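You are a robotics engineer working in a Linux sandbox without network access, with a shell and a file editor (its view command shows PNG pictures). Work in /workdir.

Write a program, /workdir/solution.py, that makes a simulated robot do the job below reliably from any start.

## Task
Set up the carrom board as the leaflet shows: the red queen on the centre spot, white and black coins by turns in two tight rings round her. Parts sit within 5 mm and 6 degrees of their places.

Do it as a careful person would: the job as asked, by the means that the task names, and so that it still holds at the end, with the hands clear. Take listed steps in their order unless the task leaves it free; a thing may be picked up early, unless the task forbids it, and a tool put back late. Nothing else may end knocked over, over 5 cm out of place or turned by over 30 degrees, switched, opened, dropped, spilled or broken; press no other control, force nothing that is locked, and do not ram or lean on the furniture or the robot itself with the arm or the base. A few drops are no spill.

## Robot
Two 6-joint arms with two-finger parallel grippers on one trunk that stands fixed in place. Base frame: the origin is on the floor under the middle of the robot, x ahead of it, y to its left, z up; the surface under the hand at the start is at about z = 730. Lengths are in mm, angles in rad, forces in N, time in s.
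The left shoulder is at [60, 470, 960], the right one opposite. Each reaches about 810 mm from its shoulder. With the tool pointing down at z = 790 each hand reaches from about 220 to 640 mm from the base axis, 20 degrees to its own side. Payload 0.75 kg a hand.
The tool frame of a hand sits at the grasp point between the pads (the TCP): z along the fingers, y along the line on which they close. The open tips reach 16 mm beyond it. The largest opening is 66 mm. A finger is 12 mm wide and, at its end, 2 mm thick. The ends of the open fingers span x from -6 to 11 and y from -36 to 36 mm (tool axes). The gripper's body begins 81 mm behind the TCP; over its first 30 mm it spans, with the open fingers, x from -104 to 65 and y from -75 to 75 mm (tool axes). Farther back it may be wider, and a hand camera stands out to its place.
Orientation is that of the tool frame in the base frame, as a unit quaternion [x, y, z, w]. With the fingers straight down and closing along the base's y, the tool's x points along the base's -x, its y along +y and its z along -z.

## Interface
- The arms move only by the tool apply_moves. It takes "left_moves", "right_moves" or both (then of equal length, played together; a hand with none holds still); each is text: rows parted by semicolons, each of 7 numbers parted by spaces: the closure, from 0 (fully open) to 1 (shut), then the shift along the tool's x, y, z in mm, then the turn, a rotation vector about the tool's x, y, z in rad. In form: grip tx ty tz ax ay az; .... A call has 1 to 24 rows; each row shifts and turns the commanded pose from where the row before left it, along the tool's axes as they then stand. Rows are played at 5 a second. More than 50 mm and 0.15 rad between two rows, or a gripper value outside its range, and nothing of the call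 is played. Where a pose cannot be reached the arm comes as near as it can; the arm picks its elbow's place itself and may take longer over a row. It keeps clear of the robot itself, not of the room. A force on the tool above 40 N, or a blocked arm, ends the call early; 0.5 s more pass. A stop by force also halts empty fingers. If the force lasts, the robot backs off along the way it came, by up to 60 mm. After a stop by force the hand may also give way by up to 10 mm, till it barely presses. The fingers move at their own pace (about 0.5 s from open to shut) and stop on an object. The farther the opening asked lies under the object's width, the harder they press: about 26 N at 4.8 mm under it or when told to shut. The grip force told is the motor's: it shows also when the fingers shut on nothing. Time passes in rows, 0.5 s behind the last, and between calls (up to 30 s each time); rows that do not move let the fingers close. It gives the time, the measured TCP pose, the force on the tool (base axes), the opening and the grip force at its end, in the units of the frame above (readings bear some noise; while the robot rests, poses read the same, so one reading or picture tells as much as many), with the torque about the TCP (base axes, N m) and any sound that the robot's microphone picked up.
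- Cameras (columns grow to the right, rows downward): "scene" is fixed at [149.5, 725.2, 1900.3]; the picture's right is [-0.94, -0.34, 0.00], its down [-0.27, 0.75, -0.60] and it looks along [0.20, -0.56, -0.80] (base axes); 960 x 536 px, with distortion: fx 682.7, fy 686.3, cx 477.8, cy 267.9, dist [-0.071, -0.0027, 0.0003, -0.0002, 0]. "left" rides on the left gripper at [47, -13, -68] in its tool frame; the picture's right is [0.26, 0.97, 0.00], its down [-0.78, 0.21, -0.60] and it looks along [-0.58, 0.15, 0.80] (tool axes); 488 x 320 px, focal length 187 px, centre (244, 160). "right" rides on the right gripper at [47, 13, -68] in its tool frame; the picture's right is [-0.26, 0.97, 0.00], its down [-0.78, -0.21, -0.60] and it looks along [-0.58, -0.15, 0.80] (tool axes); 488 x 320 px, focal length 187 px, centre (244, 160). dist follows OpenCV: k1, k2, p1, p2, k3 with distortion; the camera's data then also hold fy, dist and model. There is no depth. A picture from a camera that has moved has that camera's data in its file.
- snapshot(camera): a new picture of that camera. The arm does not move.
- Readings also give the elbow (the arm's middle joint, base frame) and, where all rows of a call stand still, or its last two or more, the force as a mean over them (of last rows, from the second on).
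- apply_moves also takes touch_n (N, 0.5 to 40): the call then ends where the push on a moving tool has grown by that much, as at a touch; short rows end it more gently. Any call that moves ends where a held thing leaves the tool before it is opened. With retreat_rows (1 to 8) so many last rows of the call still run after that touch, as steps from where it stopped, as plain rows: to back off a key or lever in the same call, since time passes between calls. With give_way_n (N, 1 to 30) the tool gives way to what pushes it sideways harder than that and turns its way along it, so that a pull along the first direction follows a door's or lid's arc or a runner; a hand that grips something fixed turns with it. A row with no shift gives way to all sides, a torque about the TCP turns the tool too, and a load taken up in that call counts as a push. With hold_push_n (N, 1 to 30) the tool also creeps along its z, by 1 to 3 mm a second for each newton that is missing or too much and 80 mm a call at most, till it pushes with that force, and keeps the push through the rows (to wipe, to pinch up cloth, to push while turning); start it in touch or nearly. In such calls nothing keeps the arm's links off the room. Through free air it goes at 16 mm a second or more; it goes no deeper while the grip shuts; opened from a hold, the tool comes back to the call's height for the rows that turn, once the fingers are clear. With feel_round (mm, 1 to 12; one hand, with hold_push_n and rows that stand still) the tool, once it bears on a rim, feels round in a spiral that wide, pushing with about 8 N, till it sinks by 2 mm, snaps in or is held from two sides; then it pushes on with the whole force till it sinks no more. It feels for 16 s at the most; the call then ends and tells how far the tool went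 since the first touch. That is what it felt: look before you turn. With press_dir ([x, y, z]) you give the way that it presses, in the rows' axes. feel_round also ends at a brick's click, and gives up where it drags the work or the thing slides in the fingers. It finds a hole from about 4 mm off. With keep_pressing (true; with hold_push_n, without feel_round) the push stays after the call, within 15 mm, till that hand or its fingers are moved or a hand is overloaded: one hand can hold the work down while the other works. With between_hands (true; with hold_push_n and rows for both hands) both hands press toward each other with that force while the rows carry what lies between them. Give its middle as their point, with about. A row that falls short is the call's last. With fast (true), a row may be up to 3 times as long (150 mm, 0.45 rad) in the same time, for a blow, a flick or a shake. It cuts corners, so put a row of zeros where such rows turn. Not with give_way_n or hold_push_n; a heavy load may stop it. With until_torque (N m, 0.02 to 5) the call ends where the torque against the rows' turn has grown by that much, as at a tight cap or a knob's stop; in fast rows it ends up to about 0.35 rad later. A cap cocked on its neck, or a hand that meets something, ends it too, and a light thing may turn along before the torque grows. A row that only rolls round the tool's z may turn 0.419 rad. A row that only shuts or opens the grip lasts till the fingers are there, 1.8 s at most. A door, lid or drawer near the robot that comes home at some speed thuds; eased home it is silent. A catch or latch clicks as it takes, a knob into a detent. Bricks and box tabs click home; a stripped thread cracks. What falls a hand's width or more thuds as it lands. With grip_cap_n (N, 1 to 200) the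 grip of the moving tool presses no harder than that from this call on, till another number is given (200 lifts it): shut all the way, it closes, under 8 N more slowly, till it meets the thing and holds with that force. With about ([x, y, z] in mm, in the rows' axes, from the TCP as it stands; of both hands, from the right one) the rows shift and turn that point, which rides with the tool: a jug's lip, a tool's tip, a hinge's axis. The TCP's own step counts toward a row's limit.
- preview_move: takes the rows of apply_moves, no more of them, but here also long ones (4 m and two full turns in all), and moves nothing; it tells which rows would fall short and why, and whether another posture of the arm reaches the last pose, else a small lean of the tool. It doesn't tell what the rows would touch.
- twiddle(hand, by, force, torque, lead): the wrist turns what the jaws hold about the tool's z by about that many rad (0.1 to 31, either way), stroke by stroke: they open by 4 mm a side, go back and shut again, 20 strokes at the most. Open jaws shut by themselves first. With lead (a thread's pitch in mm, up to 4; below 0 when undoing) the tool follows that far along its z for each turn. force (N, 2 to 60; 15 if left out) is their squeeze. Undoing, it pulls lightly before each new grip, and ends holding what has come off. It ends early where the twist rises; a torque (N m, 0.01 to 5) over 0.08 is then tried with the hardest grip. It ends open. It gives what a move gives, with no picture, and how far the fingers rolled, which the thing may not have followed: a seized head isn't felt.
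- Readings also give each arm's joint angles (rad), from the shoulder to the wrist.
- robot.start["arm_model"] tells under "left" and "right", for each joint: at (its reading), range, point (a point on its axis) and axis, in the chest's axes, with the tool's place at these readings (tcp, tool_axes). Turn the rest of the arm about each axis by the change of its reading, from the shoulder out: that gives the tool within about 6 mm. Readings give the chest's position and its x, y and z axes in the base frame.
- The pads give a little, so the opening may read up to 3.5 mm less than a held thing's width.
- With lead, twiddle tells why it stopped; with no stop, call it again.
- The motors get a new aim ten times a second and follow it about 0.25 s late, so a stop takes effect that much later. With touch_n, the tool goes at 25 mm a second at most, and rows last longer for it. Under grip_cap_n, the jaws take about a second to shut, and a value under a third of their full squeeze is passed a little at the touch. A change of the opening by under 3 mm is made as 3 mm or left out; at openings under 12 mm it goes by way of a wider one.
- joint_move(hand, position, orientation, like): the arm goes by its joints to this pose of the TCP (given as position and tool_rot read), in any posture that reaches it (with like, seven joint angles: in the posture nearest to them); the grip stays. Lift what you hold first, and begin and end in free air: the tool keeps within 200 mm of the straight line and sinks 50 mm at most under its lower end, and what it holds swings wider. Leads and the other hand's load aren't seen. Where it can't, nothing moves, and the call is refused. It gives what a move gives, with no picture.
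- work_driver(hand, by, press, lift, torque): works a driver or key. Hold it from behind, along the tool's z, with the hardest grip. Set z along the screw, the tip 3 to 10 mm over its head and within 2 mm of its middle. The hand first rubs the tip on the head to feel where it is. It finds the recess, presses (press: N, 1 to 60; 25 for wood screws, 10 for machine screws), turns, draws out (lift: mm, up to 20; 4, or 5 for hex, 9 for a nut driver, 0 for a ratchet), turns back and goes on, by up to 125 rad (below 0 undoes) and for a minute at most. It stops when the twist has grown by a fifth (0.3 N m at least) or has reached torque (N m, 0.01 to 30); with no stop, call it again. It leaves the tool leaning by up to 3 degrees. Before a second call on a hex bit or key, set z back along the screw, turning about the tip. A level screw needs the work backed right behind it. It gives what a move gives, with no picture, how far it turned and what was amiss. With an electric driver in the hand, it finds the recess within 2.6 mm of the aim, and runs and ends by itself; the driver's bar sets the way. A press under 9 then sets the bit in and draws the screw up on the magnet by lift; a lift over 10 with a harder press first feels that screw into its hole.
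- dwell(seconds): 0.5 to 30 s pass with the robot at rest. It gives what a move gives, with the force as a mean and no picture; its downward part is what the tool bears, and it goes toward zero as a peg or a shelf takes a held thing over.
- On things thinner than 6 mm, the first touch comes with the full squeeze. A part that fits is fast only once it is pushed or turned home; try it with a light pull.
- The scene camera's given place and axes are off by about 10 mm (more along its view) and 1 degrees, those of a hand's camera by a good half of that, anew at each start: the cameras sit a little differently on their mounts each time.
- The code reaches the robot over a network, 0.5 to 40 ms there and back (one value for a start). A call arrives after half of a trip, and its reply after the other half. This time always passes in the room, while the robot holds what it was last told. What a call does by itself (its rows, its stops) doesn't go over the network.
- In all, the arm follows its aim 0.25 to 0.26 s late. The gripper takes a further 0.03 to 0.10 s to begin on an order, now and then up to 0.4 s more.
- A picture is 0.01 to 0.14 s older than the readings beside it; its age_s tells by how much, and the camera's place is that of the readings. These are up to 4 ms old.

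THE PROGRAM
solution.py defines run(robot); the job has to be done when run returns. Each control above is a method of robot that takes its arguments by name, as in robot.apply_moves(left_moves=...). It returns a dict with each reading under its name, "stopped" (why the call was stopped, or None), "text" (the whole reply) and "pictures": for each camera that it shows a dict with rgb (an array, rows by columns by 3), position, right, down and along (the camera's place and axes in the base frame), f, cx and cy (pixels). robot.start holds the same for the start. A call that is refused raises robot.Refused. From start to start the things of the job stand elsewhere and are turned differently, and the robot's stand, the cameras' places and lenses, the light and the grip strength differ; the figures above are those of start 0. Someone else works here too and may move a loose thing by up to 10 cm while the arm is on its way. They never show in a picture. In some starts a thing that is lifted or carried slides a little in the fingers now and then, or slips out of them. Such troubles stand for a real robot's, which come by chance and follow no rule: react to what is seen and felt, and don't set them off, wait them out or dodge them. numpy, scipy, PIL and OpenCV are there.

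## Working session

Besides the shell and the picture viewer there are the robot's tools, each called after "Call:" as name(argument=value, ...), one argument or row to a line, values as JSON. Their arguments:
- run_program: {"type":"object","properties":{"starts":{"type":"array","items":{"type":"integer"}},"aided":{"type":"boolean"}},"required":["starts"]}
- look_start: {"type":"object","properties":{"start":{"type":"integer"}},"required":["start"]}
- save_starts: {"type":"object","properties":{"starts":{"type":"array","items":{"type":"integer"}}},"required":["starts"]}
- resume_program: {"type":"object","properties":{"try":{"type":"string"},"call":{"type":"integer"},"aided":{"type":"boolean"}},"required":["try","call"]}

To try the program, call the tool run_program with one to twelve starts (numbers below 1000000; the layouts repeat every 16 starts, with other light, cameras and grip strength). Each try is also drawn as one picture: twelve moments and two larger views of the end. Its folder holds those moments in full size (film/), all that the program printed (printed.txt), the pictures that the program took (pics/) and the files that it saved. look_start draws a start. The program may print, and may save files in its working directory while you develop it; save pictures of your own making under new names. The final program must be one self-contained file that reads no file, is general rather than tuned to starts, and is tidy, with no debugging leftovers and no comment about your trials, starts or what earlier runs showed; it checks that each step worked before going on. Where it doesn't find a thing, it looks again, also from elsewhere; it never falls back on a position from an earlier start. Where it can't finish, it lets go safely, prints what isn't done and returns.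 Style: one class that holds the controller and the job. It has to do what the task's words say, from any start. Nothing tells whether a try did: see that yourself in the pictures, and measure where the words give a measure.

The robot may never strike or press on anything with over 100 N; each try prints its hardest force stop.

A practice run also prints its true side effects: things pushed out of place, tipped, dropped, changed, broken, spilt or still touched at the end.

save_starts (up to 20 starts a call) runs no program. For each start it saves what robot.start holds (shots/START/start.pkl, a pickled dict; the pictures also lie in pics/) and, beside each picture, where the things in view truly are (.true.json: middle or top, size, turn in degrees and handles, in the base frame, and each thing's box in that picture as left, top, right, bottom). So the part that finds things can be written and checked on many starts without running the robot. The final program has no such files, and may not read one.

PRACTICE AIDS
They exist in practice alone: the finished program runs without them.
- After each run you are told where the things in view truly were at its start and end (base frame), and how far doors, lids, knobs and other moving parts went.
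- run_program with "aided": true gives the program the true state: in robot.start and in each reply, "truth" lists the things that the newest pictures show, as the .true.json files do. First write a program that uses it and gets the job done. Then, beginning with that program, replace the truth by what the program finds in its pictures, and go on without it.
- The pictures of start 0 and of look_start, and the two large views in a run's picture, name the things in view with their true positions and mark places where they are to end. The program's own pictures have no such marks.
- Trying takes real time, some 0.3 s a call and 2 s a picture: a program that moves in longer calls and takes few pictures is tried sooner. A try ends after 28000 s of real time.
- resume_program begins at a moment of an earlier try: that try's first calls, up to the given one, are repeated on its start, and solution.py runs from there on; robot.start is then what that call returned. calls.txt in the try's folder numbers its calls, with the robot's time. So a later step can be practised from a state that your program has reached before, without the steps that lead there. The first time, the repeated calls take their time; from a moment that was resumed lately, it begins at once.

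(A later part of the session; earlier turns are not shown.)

```bash
cd /workdir/src && cat mk.sh && wc -l p*.py dbg.py x_drop.py && cat p1.py
```

```text
#!/bin/bash
# mk.sh [limit|final]
cd /workdir/src
if [ "$1" = final ]; then cat p1.py p2.py p3.py p4.py > ../solution.py
else (cat p1.py p2.py p3.py p4.py dbg.py; echo "LIMIT=${1:-99999}") > ../solution.py; fi
python3 -m py_compile ../solution.py && echo built
  309 p1.py
  310 p2.py
  248 p3.py
  470 p4.py
   33 pic.py
   73 dbg.py
   34 x_drop.py
 1477 total
"""Set up a carrom board: the queen in the centre, two rings of coins round her.

All places are in the board's frame (mm): the origin on the centre spot, x away
from the robot, z up.  The hand cameras find their pose from the marks printed
on the board, which corrects the joint readings.  The left hand brings the coins
on its side to the board.  The right hand sets each coin down a little short of
its place and pushes it home slowly, as coins glide on the board.  The pattern
is inspected after every coin, and one that is off is drawn back by its top.
"""
from collections import Counter
from types import SimpleNamespace

import cv2
import numpy as np
from scipy.spatial.transform import Rotation

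HANDS = ("left", "right")
SIDE = {"left": -1, "right": 1}
JOINTS = [0, 1, 3, 4, 5, 6]          # the third of the seven readings is no joint
WAIST, SHOULDER, ELBOW, FOREARM, WRIST = range(5)
FULL_OPEN = 66.0
WRIST_TO_TCP = 199.7
REACH = 587.0                        # shoulder to wrist, with the shoulder near its stop
LEAST_TILT, MOST_TILT = 0.33, 0.72   # of the fingers from the vertical
LEAST_SWING = 0.15                   # of their lean from the arm's direction, for the last joint's stop
TRAVEL_HEIGHT = 42.0
MOST_STEPS = 250
PICK_OPENING, NARROW_OPENING, DRAG_OPENING = 44.0, 14.0, 5.0
GRIP_OFFSET, PUSH_OFFSET = 5.5, 23.5     # of a coin's middle ahead of the heel
STAND_FRONT, STAND_TOP = 215.0, 850.0    # the robot's stand with a margin, base frame
HEEL = np.array([-6.2, 0.0, 17.0])   # lowest edge of the leaning fingers, tool axes

RADIUS, THICKNESS = 15.0, 8.0        # of a coin
RIM, FACE = 12.5, 7.3                # radius and height of the ridge round its face
TOLERANCE = 5.0
PITCH = 30.8                         # between neighbours in the pattern
FRAME_INNER, FRAME_OUTER, FRAME_TOP = 220.0, 250.0, 14.0
TRAY_FLOOR = -8.0
POCKETS = np.array([(x, y) for x in (-198, 198) for y in (-198, 198)], float)
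RED_DOTS = np.array([(0, 0)] + [(sx * x, sy * y) for x, y in ((154, 124), (124, 154))
                                for sx in (-1, 1) for sy in (-1, 1)], float)
BLACK_LINE, RED_LINE, RED_EDGE = range(3)

LAY_BEARING = np.pi / 3              # along a row of the pattern, so the fingers pass between its coins
RING_ROAD = 115.0                    # radius on which coins are carried round the pattern
SIDING = 163.0                       # radius on which they are put aside or handed over
SIDING_ANGLES = np.radians([146, 123, 168, 102, 189, 210, 231, 252, 273, 294, 315])
PARKING = {"left": np.array([-110.0, 350.0, 90.0]), "right": np.array([-70.0, -260.0, 90.0])}
CALIBRATION = {"left": [(-110, 110, 70), (-70, 120, 60), (-120, 130, 140), (-100, 110, 60), (-160, 60, 80),
                        (-20, 190, 90)],
               "right": [(-40, -110, 60), (-110, -20, 60), (-60, -60, 130), (-110, 100, 60), (-140, -150, 60),
                         (40, -170, 70)]}
LOOKOUTS = np.array([(x, y, 0) for x in (-60, -180) for y in (-480, -330, -130, 60, 200, 330, 480)]
                    + [(70, y, 0) for y in (-480, -330, -150, 180, 330, 480)] + [(-270, -60, 0)], float)

# Rows of the estimated state: per arm the joint offsets, the camera's shift on
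# its mount and the joints' play in the present pose; then the robot's base.
OFFSET, MOUNT, PLAY = ({"left": k, "right": k + 3} for k in range(3))
BASE = 6
ARM_SIGMA = [[0.02, 0.025, 0.03, 0.04, 0.04, 0.04], [0.012] * 3 + [7.0] * 3,
             [0.0007, 0.001, 0.001, 0.0015, 0.0015, 0.0015]]
BASE_SIGMA = [1e-5, 1e-5, 0.5, 300.0, 300.0, 1.5]


def turn(vector):
    return cv2.Rodrigues(np.asarray(vector, float))[0]


def rotation_vector(matrix):
    skew = np.array([matrix[2, 1] - matrix[1, 2], matrix[0, 2] - matrix[2, 0], matrix[1, 0] - matrix[0, 1]]) / 2
    sine = np.linalg.norm(skew) + 1e-12
    return skew / sine * np.arctan2(sine, (np.trace(matrix) - 1) / 2)


def pose(position, rotation):
    result = np.eye(4)
    result[:3, :3], result[:3, 3] = rotation, position
    return result


def pose_from_axes(position, axes):
    return pose(position, Rotation.from_matrix(np.transpose(axes)).as_matrix())


def shifted(frame, step):
    """The frame, turned by step[:3] and shifted by step[3:]."""
    return pose(frame[:3, 3] + step[3:], turn(step[:3]) @ frame[:3, :3])


def step_between(start, end):
    return np.r_[rotation_vector(end[:3, :3] @ start[:3, :3].T), end[:3, 3] - start[:3, 3]]


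def transform(frame, points):
    return np.asarray(points, float) @ frame[:3, :3].T + frame[:3, 3]


def heading(angle):
    """Level unit vectors."""
    return np.stack([np.cos(angle), np.sin(angle), np.zeros_like(angle, float)], -1)


SPOKES = heading(np.arange(60) * np.pi / 30)


def at_height(xy, z):
    xy = np.asarray(xy, float)[..., :2]
    return np.concatenate([xy, np.full(xy.shape[:-1] + (1,), z)], -1)


def distance(a, b):
    """Level distance."""
    return np.linalg.norm(np.asarray(a)[..., :2] - np.asarray(b)[..., :2], axis=-1)


def distance_from_way(point, start, end):
    """Level distance from the straight way between two points."""
    way = (end - start)[:2]
    return distance(point, start[:2] + way * np.clip((point - start)[:2] @ way / (way @ way + 1e-9), 0, 1))


def off_centre(point):
    """The distance from the centre as the square frame measures it."""
    return np.abs(np.asarray(point)[..., :2]).max(-1)


def project(view, camera, points):
    local = (np.asarray(points, float) - camera[:3, 3]) @ camera[:3, :3]
    return view.focal * local[..., :2] / np.maximum(local[..., 2:], 1.0) + view.centre


def on_plane(view, pixels, z):
    rays = at_height((pixels - view.centre) / view.focal, 1.0) @ view.camera[:3, :3].T
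    return view.camera[:3, 3] + rays * (z - view.camera[2, 3]) / np.minimum(rays[..., 2:], -1e-3)


def sample(image, pixels):
    pixels = np.asarray(pixels, np.float32)
    return cv2.remap(image, pixels.reshape(-1, pixels.shape[-2], 2), None,
                     cv2.INTER_LINEAR).reshape(pixels.shape[:-1] + image.shape[2:])


def robust_fit(residuals, x, information, scale, noise):
    """Gauss-Newton against a zero-mean prior, blind to residuals well over scale."""
    for _ in range(4):
        errors = residuals(x)
        jacobian = np.stack([residuals(x + d) - errors for d in 1e-4 * np.eye(len(x))], 1) / 1e-4
        weights = (noise * (1 + (errors / scale) ** 2)) ** -2
        total = jacobian.T @ (weights[:, None] * jacobian) + information
        x = x - np.linalg.solve(total, jacobian.T @ (weights * errors) + information @ x)
    return x, total, residuals(x)


def board_marks():
    """Points on the printed marks, each with its outward normal and its kind."""
    marks = []

    def circle(centre, radius, kind, count):
        normals = heading((np.arange(count) + 0.5) * 2 * np.pi / count)
        marks.append((at_height(centre, 0) + radius * normals, normals, np.full(count, kind)))

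    def line(start, end, angle, count):
        marks.append((at_height(np.linspace(start, end, count), 0),
                      heading(np.full(count, angle)), np.full(count, BLACK_LINE)))

    circle((0, 0), 81.35, BLACK_LINE, 180)
    circle((0, 0), 77.0, RED_LINE, 120)
    for dot in RED_DOTS[1:]:
        circle(dot, 8.45, RED_EDGE, 14)
    for k in range(4):
        angle = k * np.pi / 2
        quarter = turn([0, 0, angle])[:2, :2]
        for x in (142, 166):
            line(quarter @ (x, -106), quarter @ (x, 106), angle, 44)
        line(quarter @ (112, 112), quarter @ (160, 160), angle - np.pi / 4, 16)
        circle(quarter @ (93.9, 93.9), 16.65, BLACK_LINE, 24)
    return [np.concatenate(part) for part in zip(*marks)]


def pattern():
    """The places of the leaflet, in the order of laying: from the far side to the near."""
    places = [("red", np.zeros(3))]
    for k in range(6):
        angle = k * np.pi / 3
        places += [("black" if k % 2 else "white", PITCH * heading(angle)),
                   ("white", 2 * PITCH * heading(angle)),
                   ("black", np.sqrt(3) * PITCH * heading(angle + np.pi / 6))]
    places.sort(key=lambda place: (-round(place[1] @ heading(LAY_BEARING)), np.linalg.norm(place[1])))
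    return [SimpleNamespace(kind=kind, at=at, repairs=0) for kind, at in places]


def new_coin(kind, at, support, tilted=False):
    """A coin as far as it is known: at is the middle of its underside, or of its foot if it is tilted."""
    return SimpleNamespace(kind=kind, at=at, support=support, tilted=tilted)


class Interrupted(Exception):
    """A step was cut short and has to be begun anew."""


class Unfinished(Exception):
    """The job cannot go on."""


class Carrom:
    """Controller and job."""

    def __init__(self, robot):
        self.robot = robot
        self.reading = robot.start
        self.model = robot.start["arm_model"]
        self.chest = np.array(robot.start["chest position"], float)
        self.marks, self.mark_normals, self.mark_kinds = board_marks()
        self.state = np.zeros((7, 6))
        self.covariance = np.diag(np.ravel(ARM_SIGMA * 2 + [BASE_SIGMA]) ** 2)
        self.state[BASE, 3:] = -550.0, 100.0, -744.0
        self.flange, self.nominal_mount = {}, {}
        for hand in HANDS:
            picture = robot.start["pictures"][hand]
            self.flange[hand] = pose_from_axes(self.model[hand]["tcp"], self.model[hand]["tool_axes"])
            camera = pose_from_axes(picture["position"], [picture[axis] for axis in ("right", "down", "along")])
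            self.nominal_mount[hand] = np.linalg.inv(self.forward(hand, self.joints(hand))) @ camera
        self.places, self.coins, self.tried = pattern(), [], []
        self.stock = Counter(place.kind for place in self.places)
        self.last_seen = {kind: np.zeros(3) for kind in self.stock}
        self.calibrated, self.active = [], "right"
        self.aim = {hand: self.joints(hand) for hand in HANDS}
        self.way = {hand: np.ones(6) for hand in HANDS}
        self.extra_lag = {hand: np.zeros((2, 6)) for hand in HANDS}
        self.command = dict.fromkeys(HANDS)
        self.opening = dict.fromkeys(HANDS, FULL_OPEN)
        self.held = dict.fromkeys(HANDS)

    # ---- Where the hands truly are

    def joints(self, hand):
        return np.array(self.reading[hand + "_joint angles"], float)[JOINTS]

    def true_joints(self, hand):
        return self.joints(hand) + self.state[OFFSET[hand]] + self.state[PLAY[hand]]

    def width(self, hand):
        return self.reading[hand + "_grip_width"]

    def forward(self, hand, angles):
        """The tool's pose in the base frame at these joint angles."""
        model = self.model[hand]
        frame = pose(self.chest, np.eye(3))
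        for angle, joint in zip(angles, JOINTS):
            point = np.array(model["point"][joint])
            rotation = turn(np.array(model["axis"][joint]) * (angle - model["at"][joint]))
            frame = frame @ pose(point - rotation @ point, rotation)
        return frame @ self.flange[hand]

    def base(self):
        return shifted(np.eye(4), self.state[BASE])

    def tool(self, hand, angles=None):
        return self.base() @ self.forward(hand, self.true_joints(hand) if angles is None else angles)

    def heel(self, hand, angles=None):
        return transform(self.tool(hand, angles), HEEL)

    def mount(self, hand):
        return shifted(self.nominal_mount[hand], self.state[MOUNT[hand]])

    def camera(self, hand):
        return self.tool(hand) @ self.mount(hand)

    def loosen(self, row, sigma):
        """Forget how well one row of the state is known."""
        rows = slice(6 * row, 6 * row + 6)
        self.covariance[rows] = self.covariance[:, rows] = 0
        self.covariance[rows, rows] = np.diag(np.square(sigma))

    def fuse(self, view, predict, match, reaches, least):
        """Kalman update from points of known place that are found in a picture.

        predict() is the camera's pose by the state; match(camera, reach) gives
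        the points, their pixels and the directions along which these hold.
        The update is made only if at least so many of them agree.
        """
        prior, state = predict(), self.state
        columns = []
        for nudge in 1e-4 * np.eye(state.size):
            self.state = state + nudge.reshape(state.shape)
            columns.append(step_between(prior, predict()) / 1e-4)
        self.state = state
        jacobian = np.transpose(columns)
        spread = jacobian @ self.covariance @ jacobian.T
        information, step = np.linalg.inv(spread), np.zeros(6)
        for reach in reaches:
            points, pixels, normals = match(shifted(prior, step), reach)
            if len(points) < least:
                return False
            scale = max(0.4, reach / 4)
            step, total, errors = robust_fit(
                lambda x: ((project(view, shifted(prior, x), points) - pixels) * normals).sum(1),
                step, information, scale, min(2 * scale, 2.0))
        if (np.abs(errors) < 1.75 * scale).sum() < max(least, len(errors) / 2):
            return False
        gain = self.covariance @ jacobian.T @ information
        for _ in range(3):
            missing = step_between(predict(), shifted(prior, step))
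            self.state = self.state + (gain @ missing).reshape(state.shape)
        self.covariance = self.covariance - gain @ (spread - np.linalg.inv(total)) @ gain.T
        self.covariance = (self.covariance + self.covariance.T) / 2
        return True
```

```bash
cd /workdir/src && cat p2.py
```

```text
    # ---- Seeing the board and the fingers

    def picture(self, hand):
        """A new picture, as maps of the features that marks and coins show in."""
        shot = self.robot.snapshot(camera=hand)["pictures"][hand]
        image = cv2.GaussianBlur(np.float32(shot["rgb"]), (0, 0), 0.7) + 4
        red, green, blue = cv2.split(image)
        ground = cv2.morphologyEx(image, cv2.MORPH_CLOSE, np.ones((7, 7), np.uint8))
        wood = cv2.erode(np.uint8((ground[..., 0] > 55) & (ground[..., 1] > 0.6 * ground[..., 0])), None)
        ink = (1 - image / ground) * wood[..., None]
        warmth = np.minimum(red - blue, 2.2 * (green - blue).clip(0) + 8)
        view = SimpleNamespace(
            hand=hand, image=image, focal=shot["f"], centre=np.array([shot["cx"], shot["cy"]]),
            camera=self.camera(hand), on_board=False, redness=(red - green) / (red + green + 20),
            warmth=warmth / max(np.percentile(warmth, 85), 30),
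            black_ink=ink[..., 0], red_ink=1.5 * np.maximum(ink[..., 1] - ink[..., 0], 0),
            relief=np.log(cv2.GaussianBlur(np.float32(shot["rgb"]) @ np.float32([0.4, 0.25, 0.35]), (0, 0), 0.5) + 14))
        view.clear = self.clear_of_fingers(view)
        return view

    def clear_of_fingers(self, view):
        """Mask of the pixels that the hand's own fingers do not hide."""
        hulls = ([(-6, 5.5, 1, 16.5), (-14, 14, 22, -30), (-20, 12, 34, -62)],
                 [(-14, 18, 30, -38), (-14, 20, 40, -62)])
        mask = np.ones(view.image.shape[:2], np.uint8)
        for side in (-1, 1):
            for hull in hulls:
                corners = [(x, side * (self.width(view.hand) / 2 + y), z)
                           for back, front, thick, z in hull for x in (back, front) for y in (0, thick)]
                pixels = np.clip(project(view, self.mount(view.hand), corners), -3000, 3000)
                cv2.fillConvexPoly(mask, cv2.convexHull(np.int32(pixels.round())), 0)
        mask[[0, -1]] = mask[:, [0, -1]] = 0
        return np.float32(cv2.erode(mask, np.ones((5, 5), np.uint8)))

    @staticmethod
    def cross_sections(view, camera, points, normals, reach):
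        """Short rows of pixels across a level curve: the pixels, their normals, the rows."""
        pixels = project(view, camera, points)
        along = project(view, camera, points + 0.3 * np.cross((0, 0, 1), normals)) - pixels
        across = along[:, ::-1] * (-1, 1) / (np.linalg.norm(along, axis=1, keepdims=True) + 1e-9)
        offsets = np.arange(-reach - 1, reach + 1.01, 0.5)
        return across, pixels[:, None] + offsets[:, None] * across[:, None]

    @staticmethod
    def peaks(rows, values, least):
        """The best peak of each row, the middle being favoured: its pixel and whether it counts."""
        count = values.shape[1]
        favour = np.exp(-0.5 * np.linspace(-1, 1, count) ** 2)
        inner = values[:, 1:-1]
        is_peak = (inner >= values[:, :-2]) & (inner >= values[:, 2:])
        best = np.argmax(inner * is_peak * favour[1:-1], 1) + 1
        row = np.arange(len(values))
        before, top, after = (values[row, best + k] for k in (-1, 0, 1))
        fraction = np.clip(0.5 * (before - after) / np.minimum(before - 2 * top + after, -1e-6), -1, 1)
        pixels = rows[row, best] + fraction[:, None] * (rows[:, 1] - rows[:, 0])
        return pixels, is_peak[row, best - 1] & (top > least)

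    def match_marks(self, view, camera, reach):
        seen = sample(view.clear, project(view, camera, self.marks)) > 0.5
        for coin in self.coins:
            seen &= distance(self.marks, coin.at) > RADIUS + 4
        if not seen.any():
            return [], [], []
        points, kinds = self.marks[seen], self.mark_kinds[seen]
        across, rows = self.cross_sections(view, camera, points, self.mark_normals[seen], reach)
        normal = across[:, None]

        def smooth(image, shift=0.0):
            return sum(sample(image, rows + shift * normal + k * normal[..., ::-1] * (1, -1))
                       for k in (-1, 0, 1)) / 3

        edge = (smooth(view.redness, -1) - smooth(view.redness, 1)) * (smooth(view.redness, -2.5) > 0.3)
        values = np.choose(kinds[:, None], [smooth(view.black_ink), smooth(view.red_ink), edge])
        pixels, found = self.peaks(rows, values, 0.07)
        return points[found], pixels[found], across[found]

    def track_board(self, view, reaches, least):
        view.on_board = self.fuse(view, lambda: self.camera(view.hand),
                                  lambda camera, reach: self.match_marks(view, camera, reach), reaches, least)
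        view.camera = self.camera(view.hand)
        return view.on_board

    def look(self, hand):
        """A new picture, with the hand's pose corrected by the marks that it shows."""
        view = self.picture(hand)
        if not self.track_board(view, (5, 3, 2), 40):
            self.track_board(view, (14, 9, 6, 4, 2, 2), 60)
        return view

    def find_board(self, view, least):
        """Find the board anywhere in a picture: roughly by its red dots, then by all marks."""
        _, _, boxes, pixels = cv2.connectedComponentsWithStats(np.uint8(view.redness * view.clear > 0.3))
        pixels = pixels[1:][boxes[1:, cv2.CC_STAT_AREA] >= 10]
        blobs = on_plane(view, pixels, 0.0)[:, :2]
        best, points, found = 0.0, [], []
        for yaw in np.linspace(-0.6, 0.6, 25):
            dots = RED_DOTS @ turn([0, 0, yaw])[:2, :2].T
            for shift in (blobs[:, None] - dots).reshape(-1, 2):
                gaps = distance((dots + shift)[:, None], blobs)
                score = np.exp(-0.5 * (gaps.min(1) / 12) ** 2).sum() - np.hypot(*shift) / 400 - abs(yaw)
                if score > best:
                    near = gaps.min(1) < 22
                    best, points, found = score, at_height(RED_DOTS[near], 0), pixels[gaps.argmin(1)[near]]
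        if len(points) < least:
            return False
        pairs = np.repeat(points, 2, 0), np.repeat(found, 2, 0), np.tile(np.eye(2), (len(points), 1))
        saved = self.state.copy(), self.covariance.copy()
        if (self.fuse(view, lambda: self.camera(view.hand), lambda *_: pairs, (400, 60, 16, 10), 2 * least)
                and self.track_board(view, (10, 6, 4, 2, 2), 90)):
            return True
        self.state, self.covariance = saved
        return False

    def fingertip_edges(self, view, side):
        """The two edges that a fingertip shows against the board, for fuse."""
        corners = np.array([(5.0, side * (self.width(view.hand) / 2 + thick), 16.0) for thick in (2, 0)])
        origin = project(view, self.mount(view.hand), corners[1]) - (45, 40)
        red = view.image[..., 0]
        patch = sample(red, origin + np.stack(np.meshgrid(*[np.arange(0, 90, 0.25)] * 2), -1))
        dark = cv2.threshold(np.uint8(np.minimum(patch, 160)), 0, 1, cv2.THRESH_BINARY_INV | cv2.THRESH_OTSU)[1]
        dark = cv2.morphologyEx(dark, cv2.MORPH_OPEN, cv2.getStructuringElement(cv2.MORPH_ELLIPSE, (11, 11)))
        labels = cv2.connectedComponents(dark)[1]
        border = labels[:, 0 if side < 0 else -1]
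        if not border.any():
            return []
        finger = np.uint8(labels == np.bincount(border[border > 0]).argmax())
        outline = max(cv2.findContours(finger, cv2.RETR_EXTERNAL, cv2.CHAIN_APPROX_NONE)[0], key=len)[:, 0]
        outline = origin + np.roll(outline, -np.argmax(outline @ (-0.6 * side, -0.8)), 0) / 4
        if len(outline) < 200:
            return []
        front, end = sorted((outline[16:60], outline[-60:-16]), key=lambda edge: -side * edge[:, 0].mean())
        edges = []
        for corner, edge in zip(corners, (front, end[np.linalg.norm(end - outline[0], axis=1) < 12])):
            if len(edge) < 10:
                continue
            normal = np.linalg.svd(edge - edge.mean(0))[2][1]
            rows = edge[:, None] + np.arange(-3, 3.01, 0.5)[:, None] * normal
            edge = self.peaks(rows, np.abs(sample(red, rows + normal / 2) - sample(red, rows - normal / 2)), 0)[0]
            edges.append((corner, edge.mean(0), np.linalg.svd(edge - edge.mean(0))[2][1]))
        return edges

    def fit_mount(self, view, edges):
        """Find how the camera sits on the hand from the fingertips' edges."""
        found = [np.array(part) for part in zip(*edges)]
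        return len(edges) >= 10 and self.fuse(view, lambda: self.mount(view.hand), lambda *_: found,
                                              (200, 20, 8, 4, 2.4), 9)

    # ---- Seeing coins

    @staticmethod
    def rings(view, at, radii, z=FACE):
        """Pixels of circles round a coin's axis, spoke by spoke."""
        return project(view, view.camera, at + SPOKES[:, None] * np.asarray(radii)[:, None] + (0, 0, z))

    def face_points(self, view, at, reach):
        """Match the groove and rim of a coin's face: points, their pixels, which are found, which in view."""
        radii = RIM + np.arange(-reach - 0.3, reach + 0.31, 0.3)
        rows = [self.rings(view, at, radii + offset) for offset in (-4.8, -2.4, 0, 2.0)]
        dish, groove, rim, side = (sample(view.relief, row) for row in rows)
        clear = np.minimum(sample(view.clear, rows[1]), sample(view.clear, rows[3])) > 0.5
        ridge = 0.5 * (dish - groove) + (rim - groove) + np.minimum(rim - side, rim - groove + 0.05)
        grooved = np.minimum(rim - groove, dish - groove + 0.02) > 0.012
        pixels, found = self.peaks(rows[2], ridge * clear, 0.03)
        return at + RIM * SPOKES + (0, 0, FACE), pixels, found & grooved.any(1), clear[:, len(radii) // 2]

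    def outline_points(self, view, at, reach):
        """The same for the outline against the wood, which is all that a dark coin shows from afar."""
        eye, rounding = view.camera[:3, 3], 1.5
        edge = at + (14.4 - rounding) * SPOKES
        slant = ((eye - edge) * SPOKES).sum(1, keepdims=True) / (eye[2] - at[2] - THICKNESS / 2)
        points = (edge + rounding * (SPOKES - slant * (0, 0, 1)) / np.hypot(1, slant)
                  + np.where(slant > 0, rounding, THICKNESS - rounding) * (0, 0, 1))
        across, rows = self.cross_sections(view, view.camera, points, SPOKES, reach + 1.5)
        clear = sample(view.clear, rows) > 0.5
        rise = sample(view.warmth, rows + across[:, None]) - sample(view.warmth, rows - across[:, None])
        return points, *self.peaks(rows, rise * clear, 0.06), clear[:, clear.shape[1] // 2]

    def fit_coin(self, view, guess, slack):
        """The coin within about slack of guess, or None."""
        kind = self.colour(view, guess)
        if not kind:
            return None
        on_spot = kind == "red" and distance(guess, (0, 0)) < 35
        outlined = kind != "white" and not on_spot
        matchers = [self.face_points, self.outline_points][:1 + outlined]
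        spokes = np.tile(SPOKES, (len(matchers), 1))
        height_sigma = 0.3 if self.floor_level(guess) == 0 else 3.5
        information, shift = np.diag(np.array([10.0, 10.0, height_sigma]) ** -2), np.zeros(3)
        pixels_per_mm = view.focal / np.linalg.norm(view.camera[:3, 3] - guess)
        for reach in (slack, 1.6, 1.2):
            points, pixels, found, visible = map(np.concatenate, zip(*(match(view, guess + shift, reach)
                                                                       for match in matchers)))
            found &= visible
            if found.mean() < 0.2:
                return None
            across = self.cross_sections(view, view.camera, points, spokes, 0)[0][found]
            points, pixels, scale = points[found] - shift, pixels[found], reach / 3 * pixels_per_mm
            shift, _, errors = robust_fit(
                lambda x: ((project(view, view.camera, points + x) - pixels) * across).sum(1),
                shift, information, scale, 1.5 * scale)
        at, support = guess + shift, (np.abs(errors) < max(0.6, 0.55 * pixels_per_mm)).sum() / len(spokes)
        needed = (0.32 if outlined else 0.42) if self.stands_out(view, kind, at) else 0.68
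        if support < max(0.18, needed * visible.mean()) or distance(at, POCKETS).min() < 22:
            return None
        coin = new_coin(kind, at, support)
        return None if on_spot and distance(at, (0, 0)) < 12 and not self.shows(view, coin) else coin

    def stands_out(self, view, kind, at):
        """Whether the rim differs from its surroundings as that of such a coin does."""
        pixels = self.rings(view, at, (12.3, 14.5, 17.5))
        pixels = pixels[(sample(view.clear, pixels[:, :2]) > 0.5).all(1)]
        if len(pixels) < 8:
            return False
        if kind == "red":
            return np.percentile(sample(view.redness, pixels)[:, 0], 20) > 0.18
        if kind == "black":
            return np.percentile(sample(view.warmth, pixels) @ (-1, 0, 1), 70) > 0.3
        return np.median(sample(view.relief, pixels) @ (1, -1, 0)) > 0.06

    def shows(self, view, coin):
        """Whether a coin seems to lie where it should; the queen's groove tells her from the centre spot."""
        pixels = self.rings(view, coin.at, (RIM, RIM - 2.4))
        grooves = sample(view.relief, pixels)[(sample(view.clear, pixels) > 0.5).all(1)] @ (1, -1)
        return (self.colour(view, coin.at) == coin.kind and self.stands_out(view, coin.kind, coin.at)
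                and (coin.kind != "red" or (grooves > 0.05).sum() > len(grooves) / 2))

    def colour(self, view, at, radii=(5, 7.5, 10, 12)):
        """The kind of coin that the colours at this place speak for, or None."""
        def colours(circles, z):
            pixels = self.rings(view, at, circles, z)
            return sample(view.image, pixels)[sample(view.clear, pixels) > 0.5]

        inside = colours(radii, FACE)
        reds, greens, blues = colours((22, 30, 45, 70, 100), 0).T
        wood = (reds > 50) & (reds < 1.7 * greens) & (reds > 1.25 * blues)
        if len(inside) < 30 or wood.sum() < 12:
            return None
        red, green, blue = np.median(inside, 0)
        if red > 1.7 * green and red > 50:
            return "red"
        if red < 0.66 * np.median(reds[wood]) and red - blue < 0.25 * np.median((reds - blues)[wood]) and blue > 0.8 * red:
            return "black"
        if red > 0.45 * np.median(reds[wood]) and blue / red > np.percentile(blues[wood] / reds[wood], 30):
            return "white"
        return None

    @staticmethod
    def floor_level(xy):
        """The height that a coin is likely to lie at."""
        out = off_centre(xy)
        return 0.0 if out < FRAME_INNER else FRAME_TOP if out < FRAME_OUTER else TRAY_FLOOR

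    def find_coins(self, view, middle, span, least_support=0.31):
        """All coins that the picture shows within span of middle."""
        steps = np.arange(-span - 16, span + 16, 0.8)
        grid = at_height(np.stack(np.meshgrid(steps, steps), -1) + middle[:2], self.floor_level(middle) + FACE)
        pixels = project(view, view.camera, grid)
        clear = cv2.erode(sample(view.clear, pixels), None)
        dx, dy = np.meshgrid(*[0.8 * np.arange(-23, 24)] * 2)
        radius = np.hypot(dx, dy) + 1e-6

        def ring(size, blur=0.6):
            weights = np.exp(-0.5 * ((radius - size) / blur) ** 2)
            return weights / weights.sum()

        visible, coins = np.maximum(cv2.filter2D(clear, -1, ring(RIM)), 0.6), []
        for image, rise in ((view.relief, 0.45 * ring(11.3) - 0.23 * ring(8.9) - 0.32 * ring(13.7)),
                            (view.warmth, 0.55 * ring(RADIUS, 1.2))):
            gy, gx = np.gradient(sample(image, pixels))
            weight = clear / (np.hypot(gx, gy) + 0.012)
            score = (cv2.filter2D(gx * weight, -1, rise * dx / radius)
                     + cv2.filter2D(gy * weight, -1, rise * dy / radius)) / visible
            for face in grid[(score > 0.13) & (score == cv2.dilate(score, np.ones((19, 19))))]:
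                level = self.floor_level(face)
                guess = at_height(on_plane(view, project(view, view.camera, face), level + FACE), level)
                if guess[0] < FRAME_OUTER and distance(guess, middle) < span:
                    coins.append(self.fit_coin(view, guess, 2.0))
        coins = sorted((coin for coin in coins if coin and coin.support > least_support), key=lambda coin: -coin.support)
        return [coin for k, coin in enumerate(coins)
                if all(distance(coin.at, other.at) > 22 for other in coins[:k])]

    def find_tilted(self, view, kind):
        """Unknown coins below the camera that lean or stand on edge, by their oval outlines, the best first."""
        steps = np.arange(-120.0, 120.0)
        grid = at_height(np.stack(np.meshgrid(steps, steps), -1) + view.camera[:2, 3], 7.0)
        pixels = project(view, view.camera, grid)
        gy, gx = np.gradient(np.log(cv2.medianBlur(sample(view.image, pixels), 5) + 20), axis=(0, 1))
        edges = ((gx + 1j * gy) ** 2).sum(-1)
        edges *= cv2.erode(sample(view.clear, pixels), None) / (np.abs(edges) + 0.03 ** 2)
        facing = [cv2.dilate(np.float32((edges * np.exp(-2j * np.pi * k / 16)).real.clip(0) ** 2), None) for k in range(16)]
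        rim, score = np.exp(2j * np.pi * np.arange(32) / 32), np.zeros(edges.shape)
        for width in (6.0, 8.5, 11.0, 13.0, 15.0):
            for axis in np.exp(1j * np.pi * np.arange(12) / 12):
                points = axis * (15.5 * rim.real + 1j * width * rim.imag)
                normals = np.angle(axis * (width * rim.real + 15.5j * rim.imag)) * 16 / np.pi
                hits = np.array([np.roll(facing[round(normal) % 16], (-round(point.imag), -round(point.real)), (0, 1))
                                 for point, normal in zip(points, normals)])
                quarters = np.roll(hits, 4, 0).reshape(4, 8, *score.shape).mean(1)
                score = np.maximum(score, (quarters.mean(0) + quarters.min(0)) / 2)
        score *= distance(grid, view.camera[:2, 3]) < min(100.0, 0.75 * view.camera[2, 3])
        coins = []
        for row, column in np.argwhere((score > 0.6) & (score == cv2.dilate(score, np.ones((25, 25))))):
            level = 13.0 if off_centre(grid[row, column]) < (FRAME_INNER + FRAME_OUTER) / 2 else 1.0
            middle = on_plane(view, pixels[row, column], level)
            if (self.colour(view, middle - (0, 0, FACE), (1.5, 3, 4.5)) == kind and distance(middle, POCKETS).min() > 15
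                    and distance(middle, RED_DOTS).min() > (12 if kind == "red" else 0)
                    and all(coin.tilted or distance(coin.at, middle) > 13 for coin in self.coins)):
                coins.append(new_coin(kind, middle - (0, 0, THICKNESS / 2), score[row, column], True))
        return sorted(coins, key=lambda coin: -coin.support)
```

```bash
cd /workdir/src && cat p3.py
```

```text
    # ---- Moving

    @staticmethod
    def orientation(bearing, tilt):
        """Fingers leaning towards bearing, the camera on their far side."""
        return turn([0, 0, bearing]) @ turn([0, np.pi - tilt, 0]) @ turn([0, 0, np.pi])

    def stance(self, hand, angles=None):
        """The hand's pose as x, y, z of its heel, bearing and tilt."""
        tool = self.tool(hand, angles)
        return np.r_[transform(tool, HEEL), np.arctan2(tool[0, 1], -tool[1, 1]), np.arccos(-tool[2, 2])]

    def tool_at(self, stance):
        rotation = self.orientation(*stance[3:])
        return pose(stance[:3] - rotation @ HEEL, rotation)

    def shoulder(self, hand):
        return transform(self.base(), self.chest + self.model[hand]["point"][1])

    def azimuth(self, hand, point):
        way = point[:2] - self.shoulder(hand)[:2]
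        return np.arctan2(way[1], way[0])

    def stretch(self, hand, stance):
        """How far the wrist would be from the shoulder."""
        return np.linalg.norm(transform(self.tool_at(stance), (0, 0, -WRIST_TO_TCP)) - self.shoulder(hand))

    def reach(self, hand):
        return REACH + 200 * min(0.0, self.state[OFFSET[hand], SHOULDER])

    def straight_bearing(self, hand, point):
        """The bearing with which the hand reaches farthest."""
        return self.azimuth(hand, point) + SIDE[hand] * LEAST_SWING

    def least_tilt(self, hand, point, bearing):
        """The least tilt at which the hand reaches a coin at this point, or None."""
        for tilt in np.arange(LEAST_TILT, MOST_TILT + 1e-3, 0.01):
            heel = point - GRIP_OFFSET * heading(bearing)
            if self.stretch(hand, np.r_[heel, bearing, tilt]) < self.reach(hand):
                return tilt
        return None

    def easy_bearing(self, hand, point):
        """Close in, the fingers lean across the arm, or they would line up with the forearm."""
        across = np.interp(distance(point, self.shoulder(hand)), (280, 600), (1.05, 0.35))
        return self.azimuth(hand, point) + SIDE[hand] * across

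    def easy_stance(self, hand, point, tilt=0.0):
        """A stance at this point with the wrist well within its range."""
        bearing = self.easy_bearing(hand, point)
        return np.r_[point, bearing, max(tilt, self.least_tilt(hand, point, bearing) or MOST_TILT)]

    @staticmethod
    def descend_error(error, angles, free):
        """Damped Newton steps on the free joints."""
        angles = np.array(angles, float)
        for _ in range(40):
            now = error(angles)
            if np.abs(now).max() < 0.02:
                break
            jacobian = np.stack([error(angles + d) - now for d in 1e-5 * np.eye(6)[free]], 1) / 1e-5
            step = np.linalg.solve(jacobian.T @ jacobian + 4 * np.eye(len(free)), jacobian.T @ now)
            angles[free] -= step * min(1, 0.3 / np.abs(step).max())
        return angles

    def solve(self, hand, stance, seed=(0.3, 0.3, 1.5, 0.2, 1.0, 2.6)):
        """The true joint angles for a stance, turned or drawn in if it is out of reach."""
        bearing = SIDE[hand] * max(SIDE[hand] * stance[3], SIDE[hand] * self.straight_bearing(hand, stance))
        goal = self.tool_at(np.r_[stance[:3], bearing, stance[4]])
        outward = transform(goal, (0, 0, -WRIST_TO_TCP)) - self.shoulder(hand)
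        goal[:3, 3] -= outward * max(0, 1 - (self.reach(hand) + 3) / np.linalg.norm(outward))
        return self.descend_error(
            lambda angles: step_between(goal, self.tool(hand, angles)) * (200, 200, 200, 1, 1, 1),
            seed, list(range(6)))

    def swing(self, hand, angles, point, keep_shoulder=False):
        """The angles that bring the heel to a point nearby with the fewest and smoothest joints."""
        outward = WRIST if abs(angles[FOREARM]) < 0.5 and angles[ELBOW] < 1.6 else ELBOW
        free = [WAIST, outward] if keep_shoulder else [WAIST, outward, SHOULDER]
        return self.descend_error(lambda q: (self.heel(hand, q) - point)[:len(free)], angles, free)

    def lag(self, hand, angles, way):
        """How far each joint's aim must lie from where friction and load will let it stop.

        A joint that is to stand still is aimed at the middle of its slack,
        but for the shoulder, whose slack is too wide to cross for nothing.
        """
        lever = distance(self.heel(hand, angles), self.shoulder(hand)) / 500
        rising = np.array([2.5, -5, -2, 3.5, 3.5, 3.5]) / 1000 + self.extra_lag[hand][0]
        falling = np.array([-2.5, -12 - 31 * lever, -13, -3.5, -3.5, -3.5]) / 1000 + self.extra_lag[hand][1]
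        still = (rising + falling) / 2
        still[SHOULDER] = rising[SHOULDER] - 0.006
        return np.select([way > 0, way < 0], [rising, falling], still)

    def rows_to(self, hand, goal):
        """Rows that take the commanded pose to goal."""
        step = step_between(self.command[hand], goal)
        count = int(max(np.linalg.norm(step[:3]) / 0.14, np.linalg.norm(step[3:]) / 48)) + 1
        rows = []
        for _ in range(count):
            axes = self.command[hand][:3, :3]
            rows.append(np.r_[step[3:] @ axes, step[:3] @ axes] / count)
            self.command[hand] = shifted(self.command[hand], step / count)
        return rows

    def take_reading(self, hand, reading):
        moved = np.abs(np.array(reading[hand + "_joint angles"])[JOINTS] - self.joints(hand)).max()
        self.reading = reading
        self.state[PLAY[hand]] = 0
        self.loosen(PLAY[hand], ARM_SIGMA[2])
        rows = np.arange(6) + 6 * OFFSET[hand]
        self.covariance[rows, rows] += (0.0015 * moved) ** 2

    def order(self, hand, control, /, **arguments):
        """Use one of the robot's controls; if it is refused or stopped, the commanded pose is lost."""
        try:
            self.take_reading(hand, control(**arguments))
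            trouble = self.reading["stopped"] or "out of reach" in self.reading["text"] and "a move fell short"
        except self.robot.Refused as refusal:
            trouble = refusal
        if trouble:
            self.command[hand] = None
            raise Interrupted(f"the {hand} arm: {trouble}")

    def play(self, hand, rows):
        closure = 1 - self.opening[hand] / FULL_OPEN
        lines = [" ".join(f"{value:.6f}" for value in (closure, *row)) for row in rows]
        for first in range(0, len(lines), 24):
            self.order(hand, self.robot.apply_moves, **{hand + "_moves": ";".join(lines[first:first + 24])})

    def drive(self, hand, path, learn=True):
        """Run through these true joint angles, each joint aimed past its friction."""
        here = self.true_joints(hand)
        offset = here - self.joints(hand)
        lowest, highest = np.transpose(self.model[hand]["range"])[:, JOINTS] + [[0.004], [-0.004]]
        rows, travel = [], np.zeros(6)
        for angles in path:
            move = angles - here
            way = np.sign(move) * (np.abs(move) > 2e-4)
            usual = self.lag(hand, angles, way)
            same = way == self.way[hand]
            local = self.aim[hand] - (here - offset) - self.lag(hand, here, self.way[hand])
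            local = np.where(same | (way == 0), local, np.clip(local, -0.004, 0.004))
            self.aim[hand] = np.clip(angles - offset + usual + np.exp(-np.abs(move) / 0.02) * local, lowest, highest)
            rows += self.rows_to(hand, self.forward(hand, self.aim[hand]))
            self.way[hand], here, travel = way, angles, move + same * travel
        self.play(hand, rows + [np.zeros(6)])
        if learn:
            surprise = np.clip(self.aim[hand] - self.joints(hand) - usual, -0.008, 0.008)
            self.extra_lag[hand] += 0.15 * surprise * [travel > 0.015, travel < -0.015]

    @staticmethod
    def divided(start, end, step):
        count = int(np.max(np.abs(end - start) / step)) + 1
        return list(np.linspace(start, end, count + 1)[1:])

    def route(self, hand, stances):
        """Joint angles along straight lines through these stances."""
        path, here = [self.true_joints(hand)], self.stance(hand)
        for stance in stances:
            for between in self.divided(here, stance, np.array([28, 28, 15, 0.1, 0.08])):
                path += self.divided(path[-1], self.solve(hand, between, path[-1]), 0.11)
            here = stance
        return path[1:]

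    def over(self, hand, stance):
        """Stances that lead to this one at a height clear of the frame."""
        here = self.stance(hand)
        start, end = here.copy(), stance.copy()
        start[2], end[2] = max(here[2], TRAVEL_HEIGHT), max(stance[2], TRAVEL_HEIGHT)
        return [start] * int(here[2] < TRAVEL_HEIGHT - 12) + [end] + [stance] * int(stance[2] < TRAVEL_HEIGHT)

    def travel(self, hand, stance):
        self.drive(hand, self.route(hand, self.over(hand, stance)))

    def arrive(self, hand, way, stance, short, height):
        """Follow a way and end short of a stance and above it, where nudges can take over."""
        path = self.route(hand, way)
        point = stance[:3] - short * heading(stance[3]) + (0, 0, height)
        goal = self.swing(hand, self.solve(hand, stance, path[-1]), point)
        self.drive(hand, path + self.divided(path[-1], goal, 0.05))

    def approach(self, hand, stance, short, height):
        """Arrive from above."""
        above = stance + np.r_[(0, 0, height + 16) - (short + 8) * heading(stance[3]), 0, 0]
        self.arrive(hand, self.over(hand, above), stance, short, height)

    def nudge(self, hand, point, pace=0.025, learn=True):
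        """A short, exact move of the heel; the shoulder is spared a slight rise, as it sticks."""
        here = self.true_joints(hand)
        goal = self.swing(hand, here, point)
        if -0.005 < goal[SHOULDER] - here[SHOULDER] < 0:
            goal = self.swing(hand, here, point, keep_shoulder=True)
        self.drive(hand, self.divided(here, goal, pace), learn)

    def relax(self, hand):
        """Let the joints stop pulling, or the hand would spring aside as it leaves what it touches."""
        self.way[hand] = np.zeros(6)
        self.aim[hand] = self.joints(hand) + self.lag(hand, self.true_joints(hand), self.way[hand])
        self.drive(hand, [self.true_joints(hand)])

    def withdraw(self, hand, short, height):
        """Draw the hand up and back, after taking up the shoulder's slack."""
        here, stance = self.true_joints(hand), self.stance(hand)
        path = [here - slack * np.eye(6)[SHOULDER] for slack in (0.001, 0.002)]
        for fraction in (0.06, 0.13, 0.22, 0.35, 0.6, 1):
            point = stance[:3] + fraction * (-short * heading(stance[3]) + (0, 0, height))
            path.append(self.swing(hand, path[-1], point))
        self.drive(hand, path)

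    def set_opening(self, hand, opening):
        self.opening[hand] = opening
        self.play(hand, [np.zeros(6)] * 2)

    def jump(self, hand, stance):
        """Go to a stance by the joints, which also sets the commanded pose anew."""
        angles = self.solve(hand, stance) - self.state[OFFSET[hand]]
        goal = self.forward(hand, angles)
        self.order(hand, self.robot.joint_move, hand=hand, position=goal[:3, 3].tolist(),
                   orientation=Rotation.from_matrix(goal[:3, :3]).as_quat().tolist(),
                   like=np.insert(angles, 2, 0).tolist())
        self.command[hand], self.aim[hand], self.way[hand] = goal, angles, np.zeros(6)

    def rise(self, hand):
        """Go straight up; if the commanded pose was lost, go on to where it can be set anew."""
        height = self.heel(hand)[2]
        if self.command[hand] is not None:
            self.withdraw(hand, 0, max(5, TRAVEL_HEIGHT - height))
            return
        if height < 70:
            self.command[hand] = self.forward(hand, self.joints(hand))
            self.play(hand, [row for _ in range(4) for row in self.rows_to(
                hand, shifted(self.command[hand], np.array([0, 0, 0, 0, 0, (100 - height) / 4])))])
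        self.jump(hand, self.easy_stance(hand, PARKING[hand]))

    def use(self, hand):
        """Give this hand the board to itself."""
        other = HANDS[hand == "left"]
        if other in self.calibrated:
            self.park(other)
        self.active = hand

    def park(self, hand):
        if distance(self.heel(hand), PARKING[hand]) > 30 and SIDE[hand] * self.heel(hand)[1] > -300 \
                or self.heel(hand)[2] < 60:
            self.active = hand
            self.travel(hand, self.easy_stance(hand, PARKING[hand]))
```

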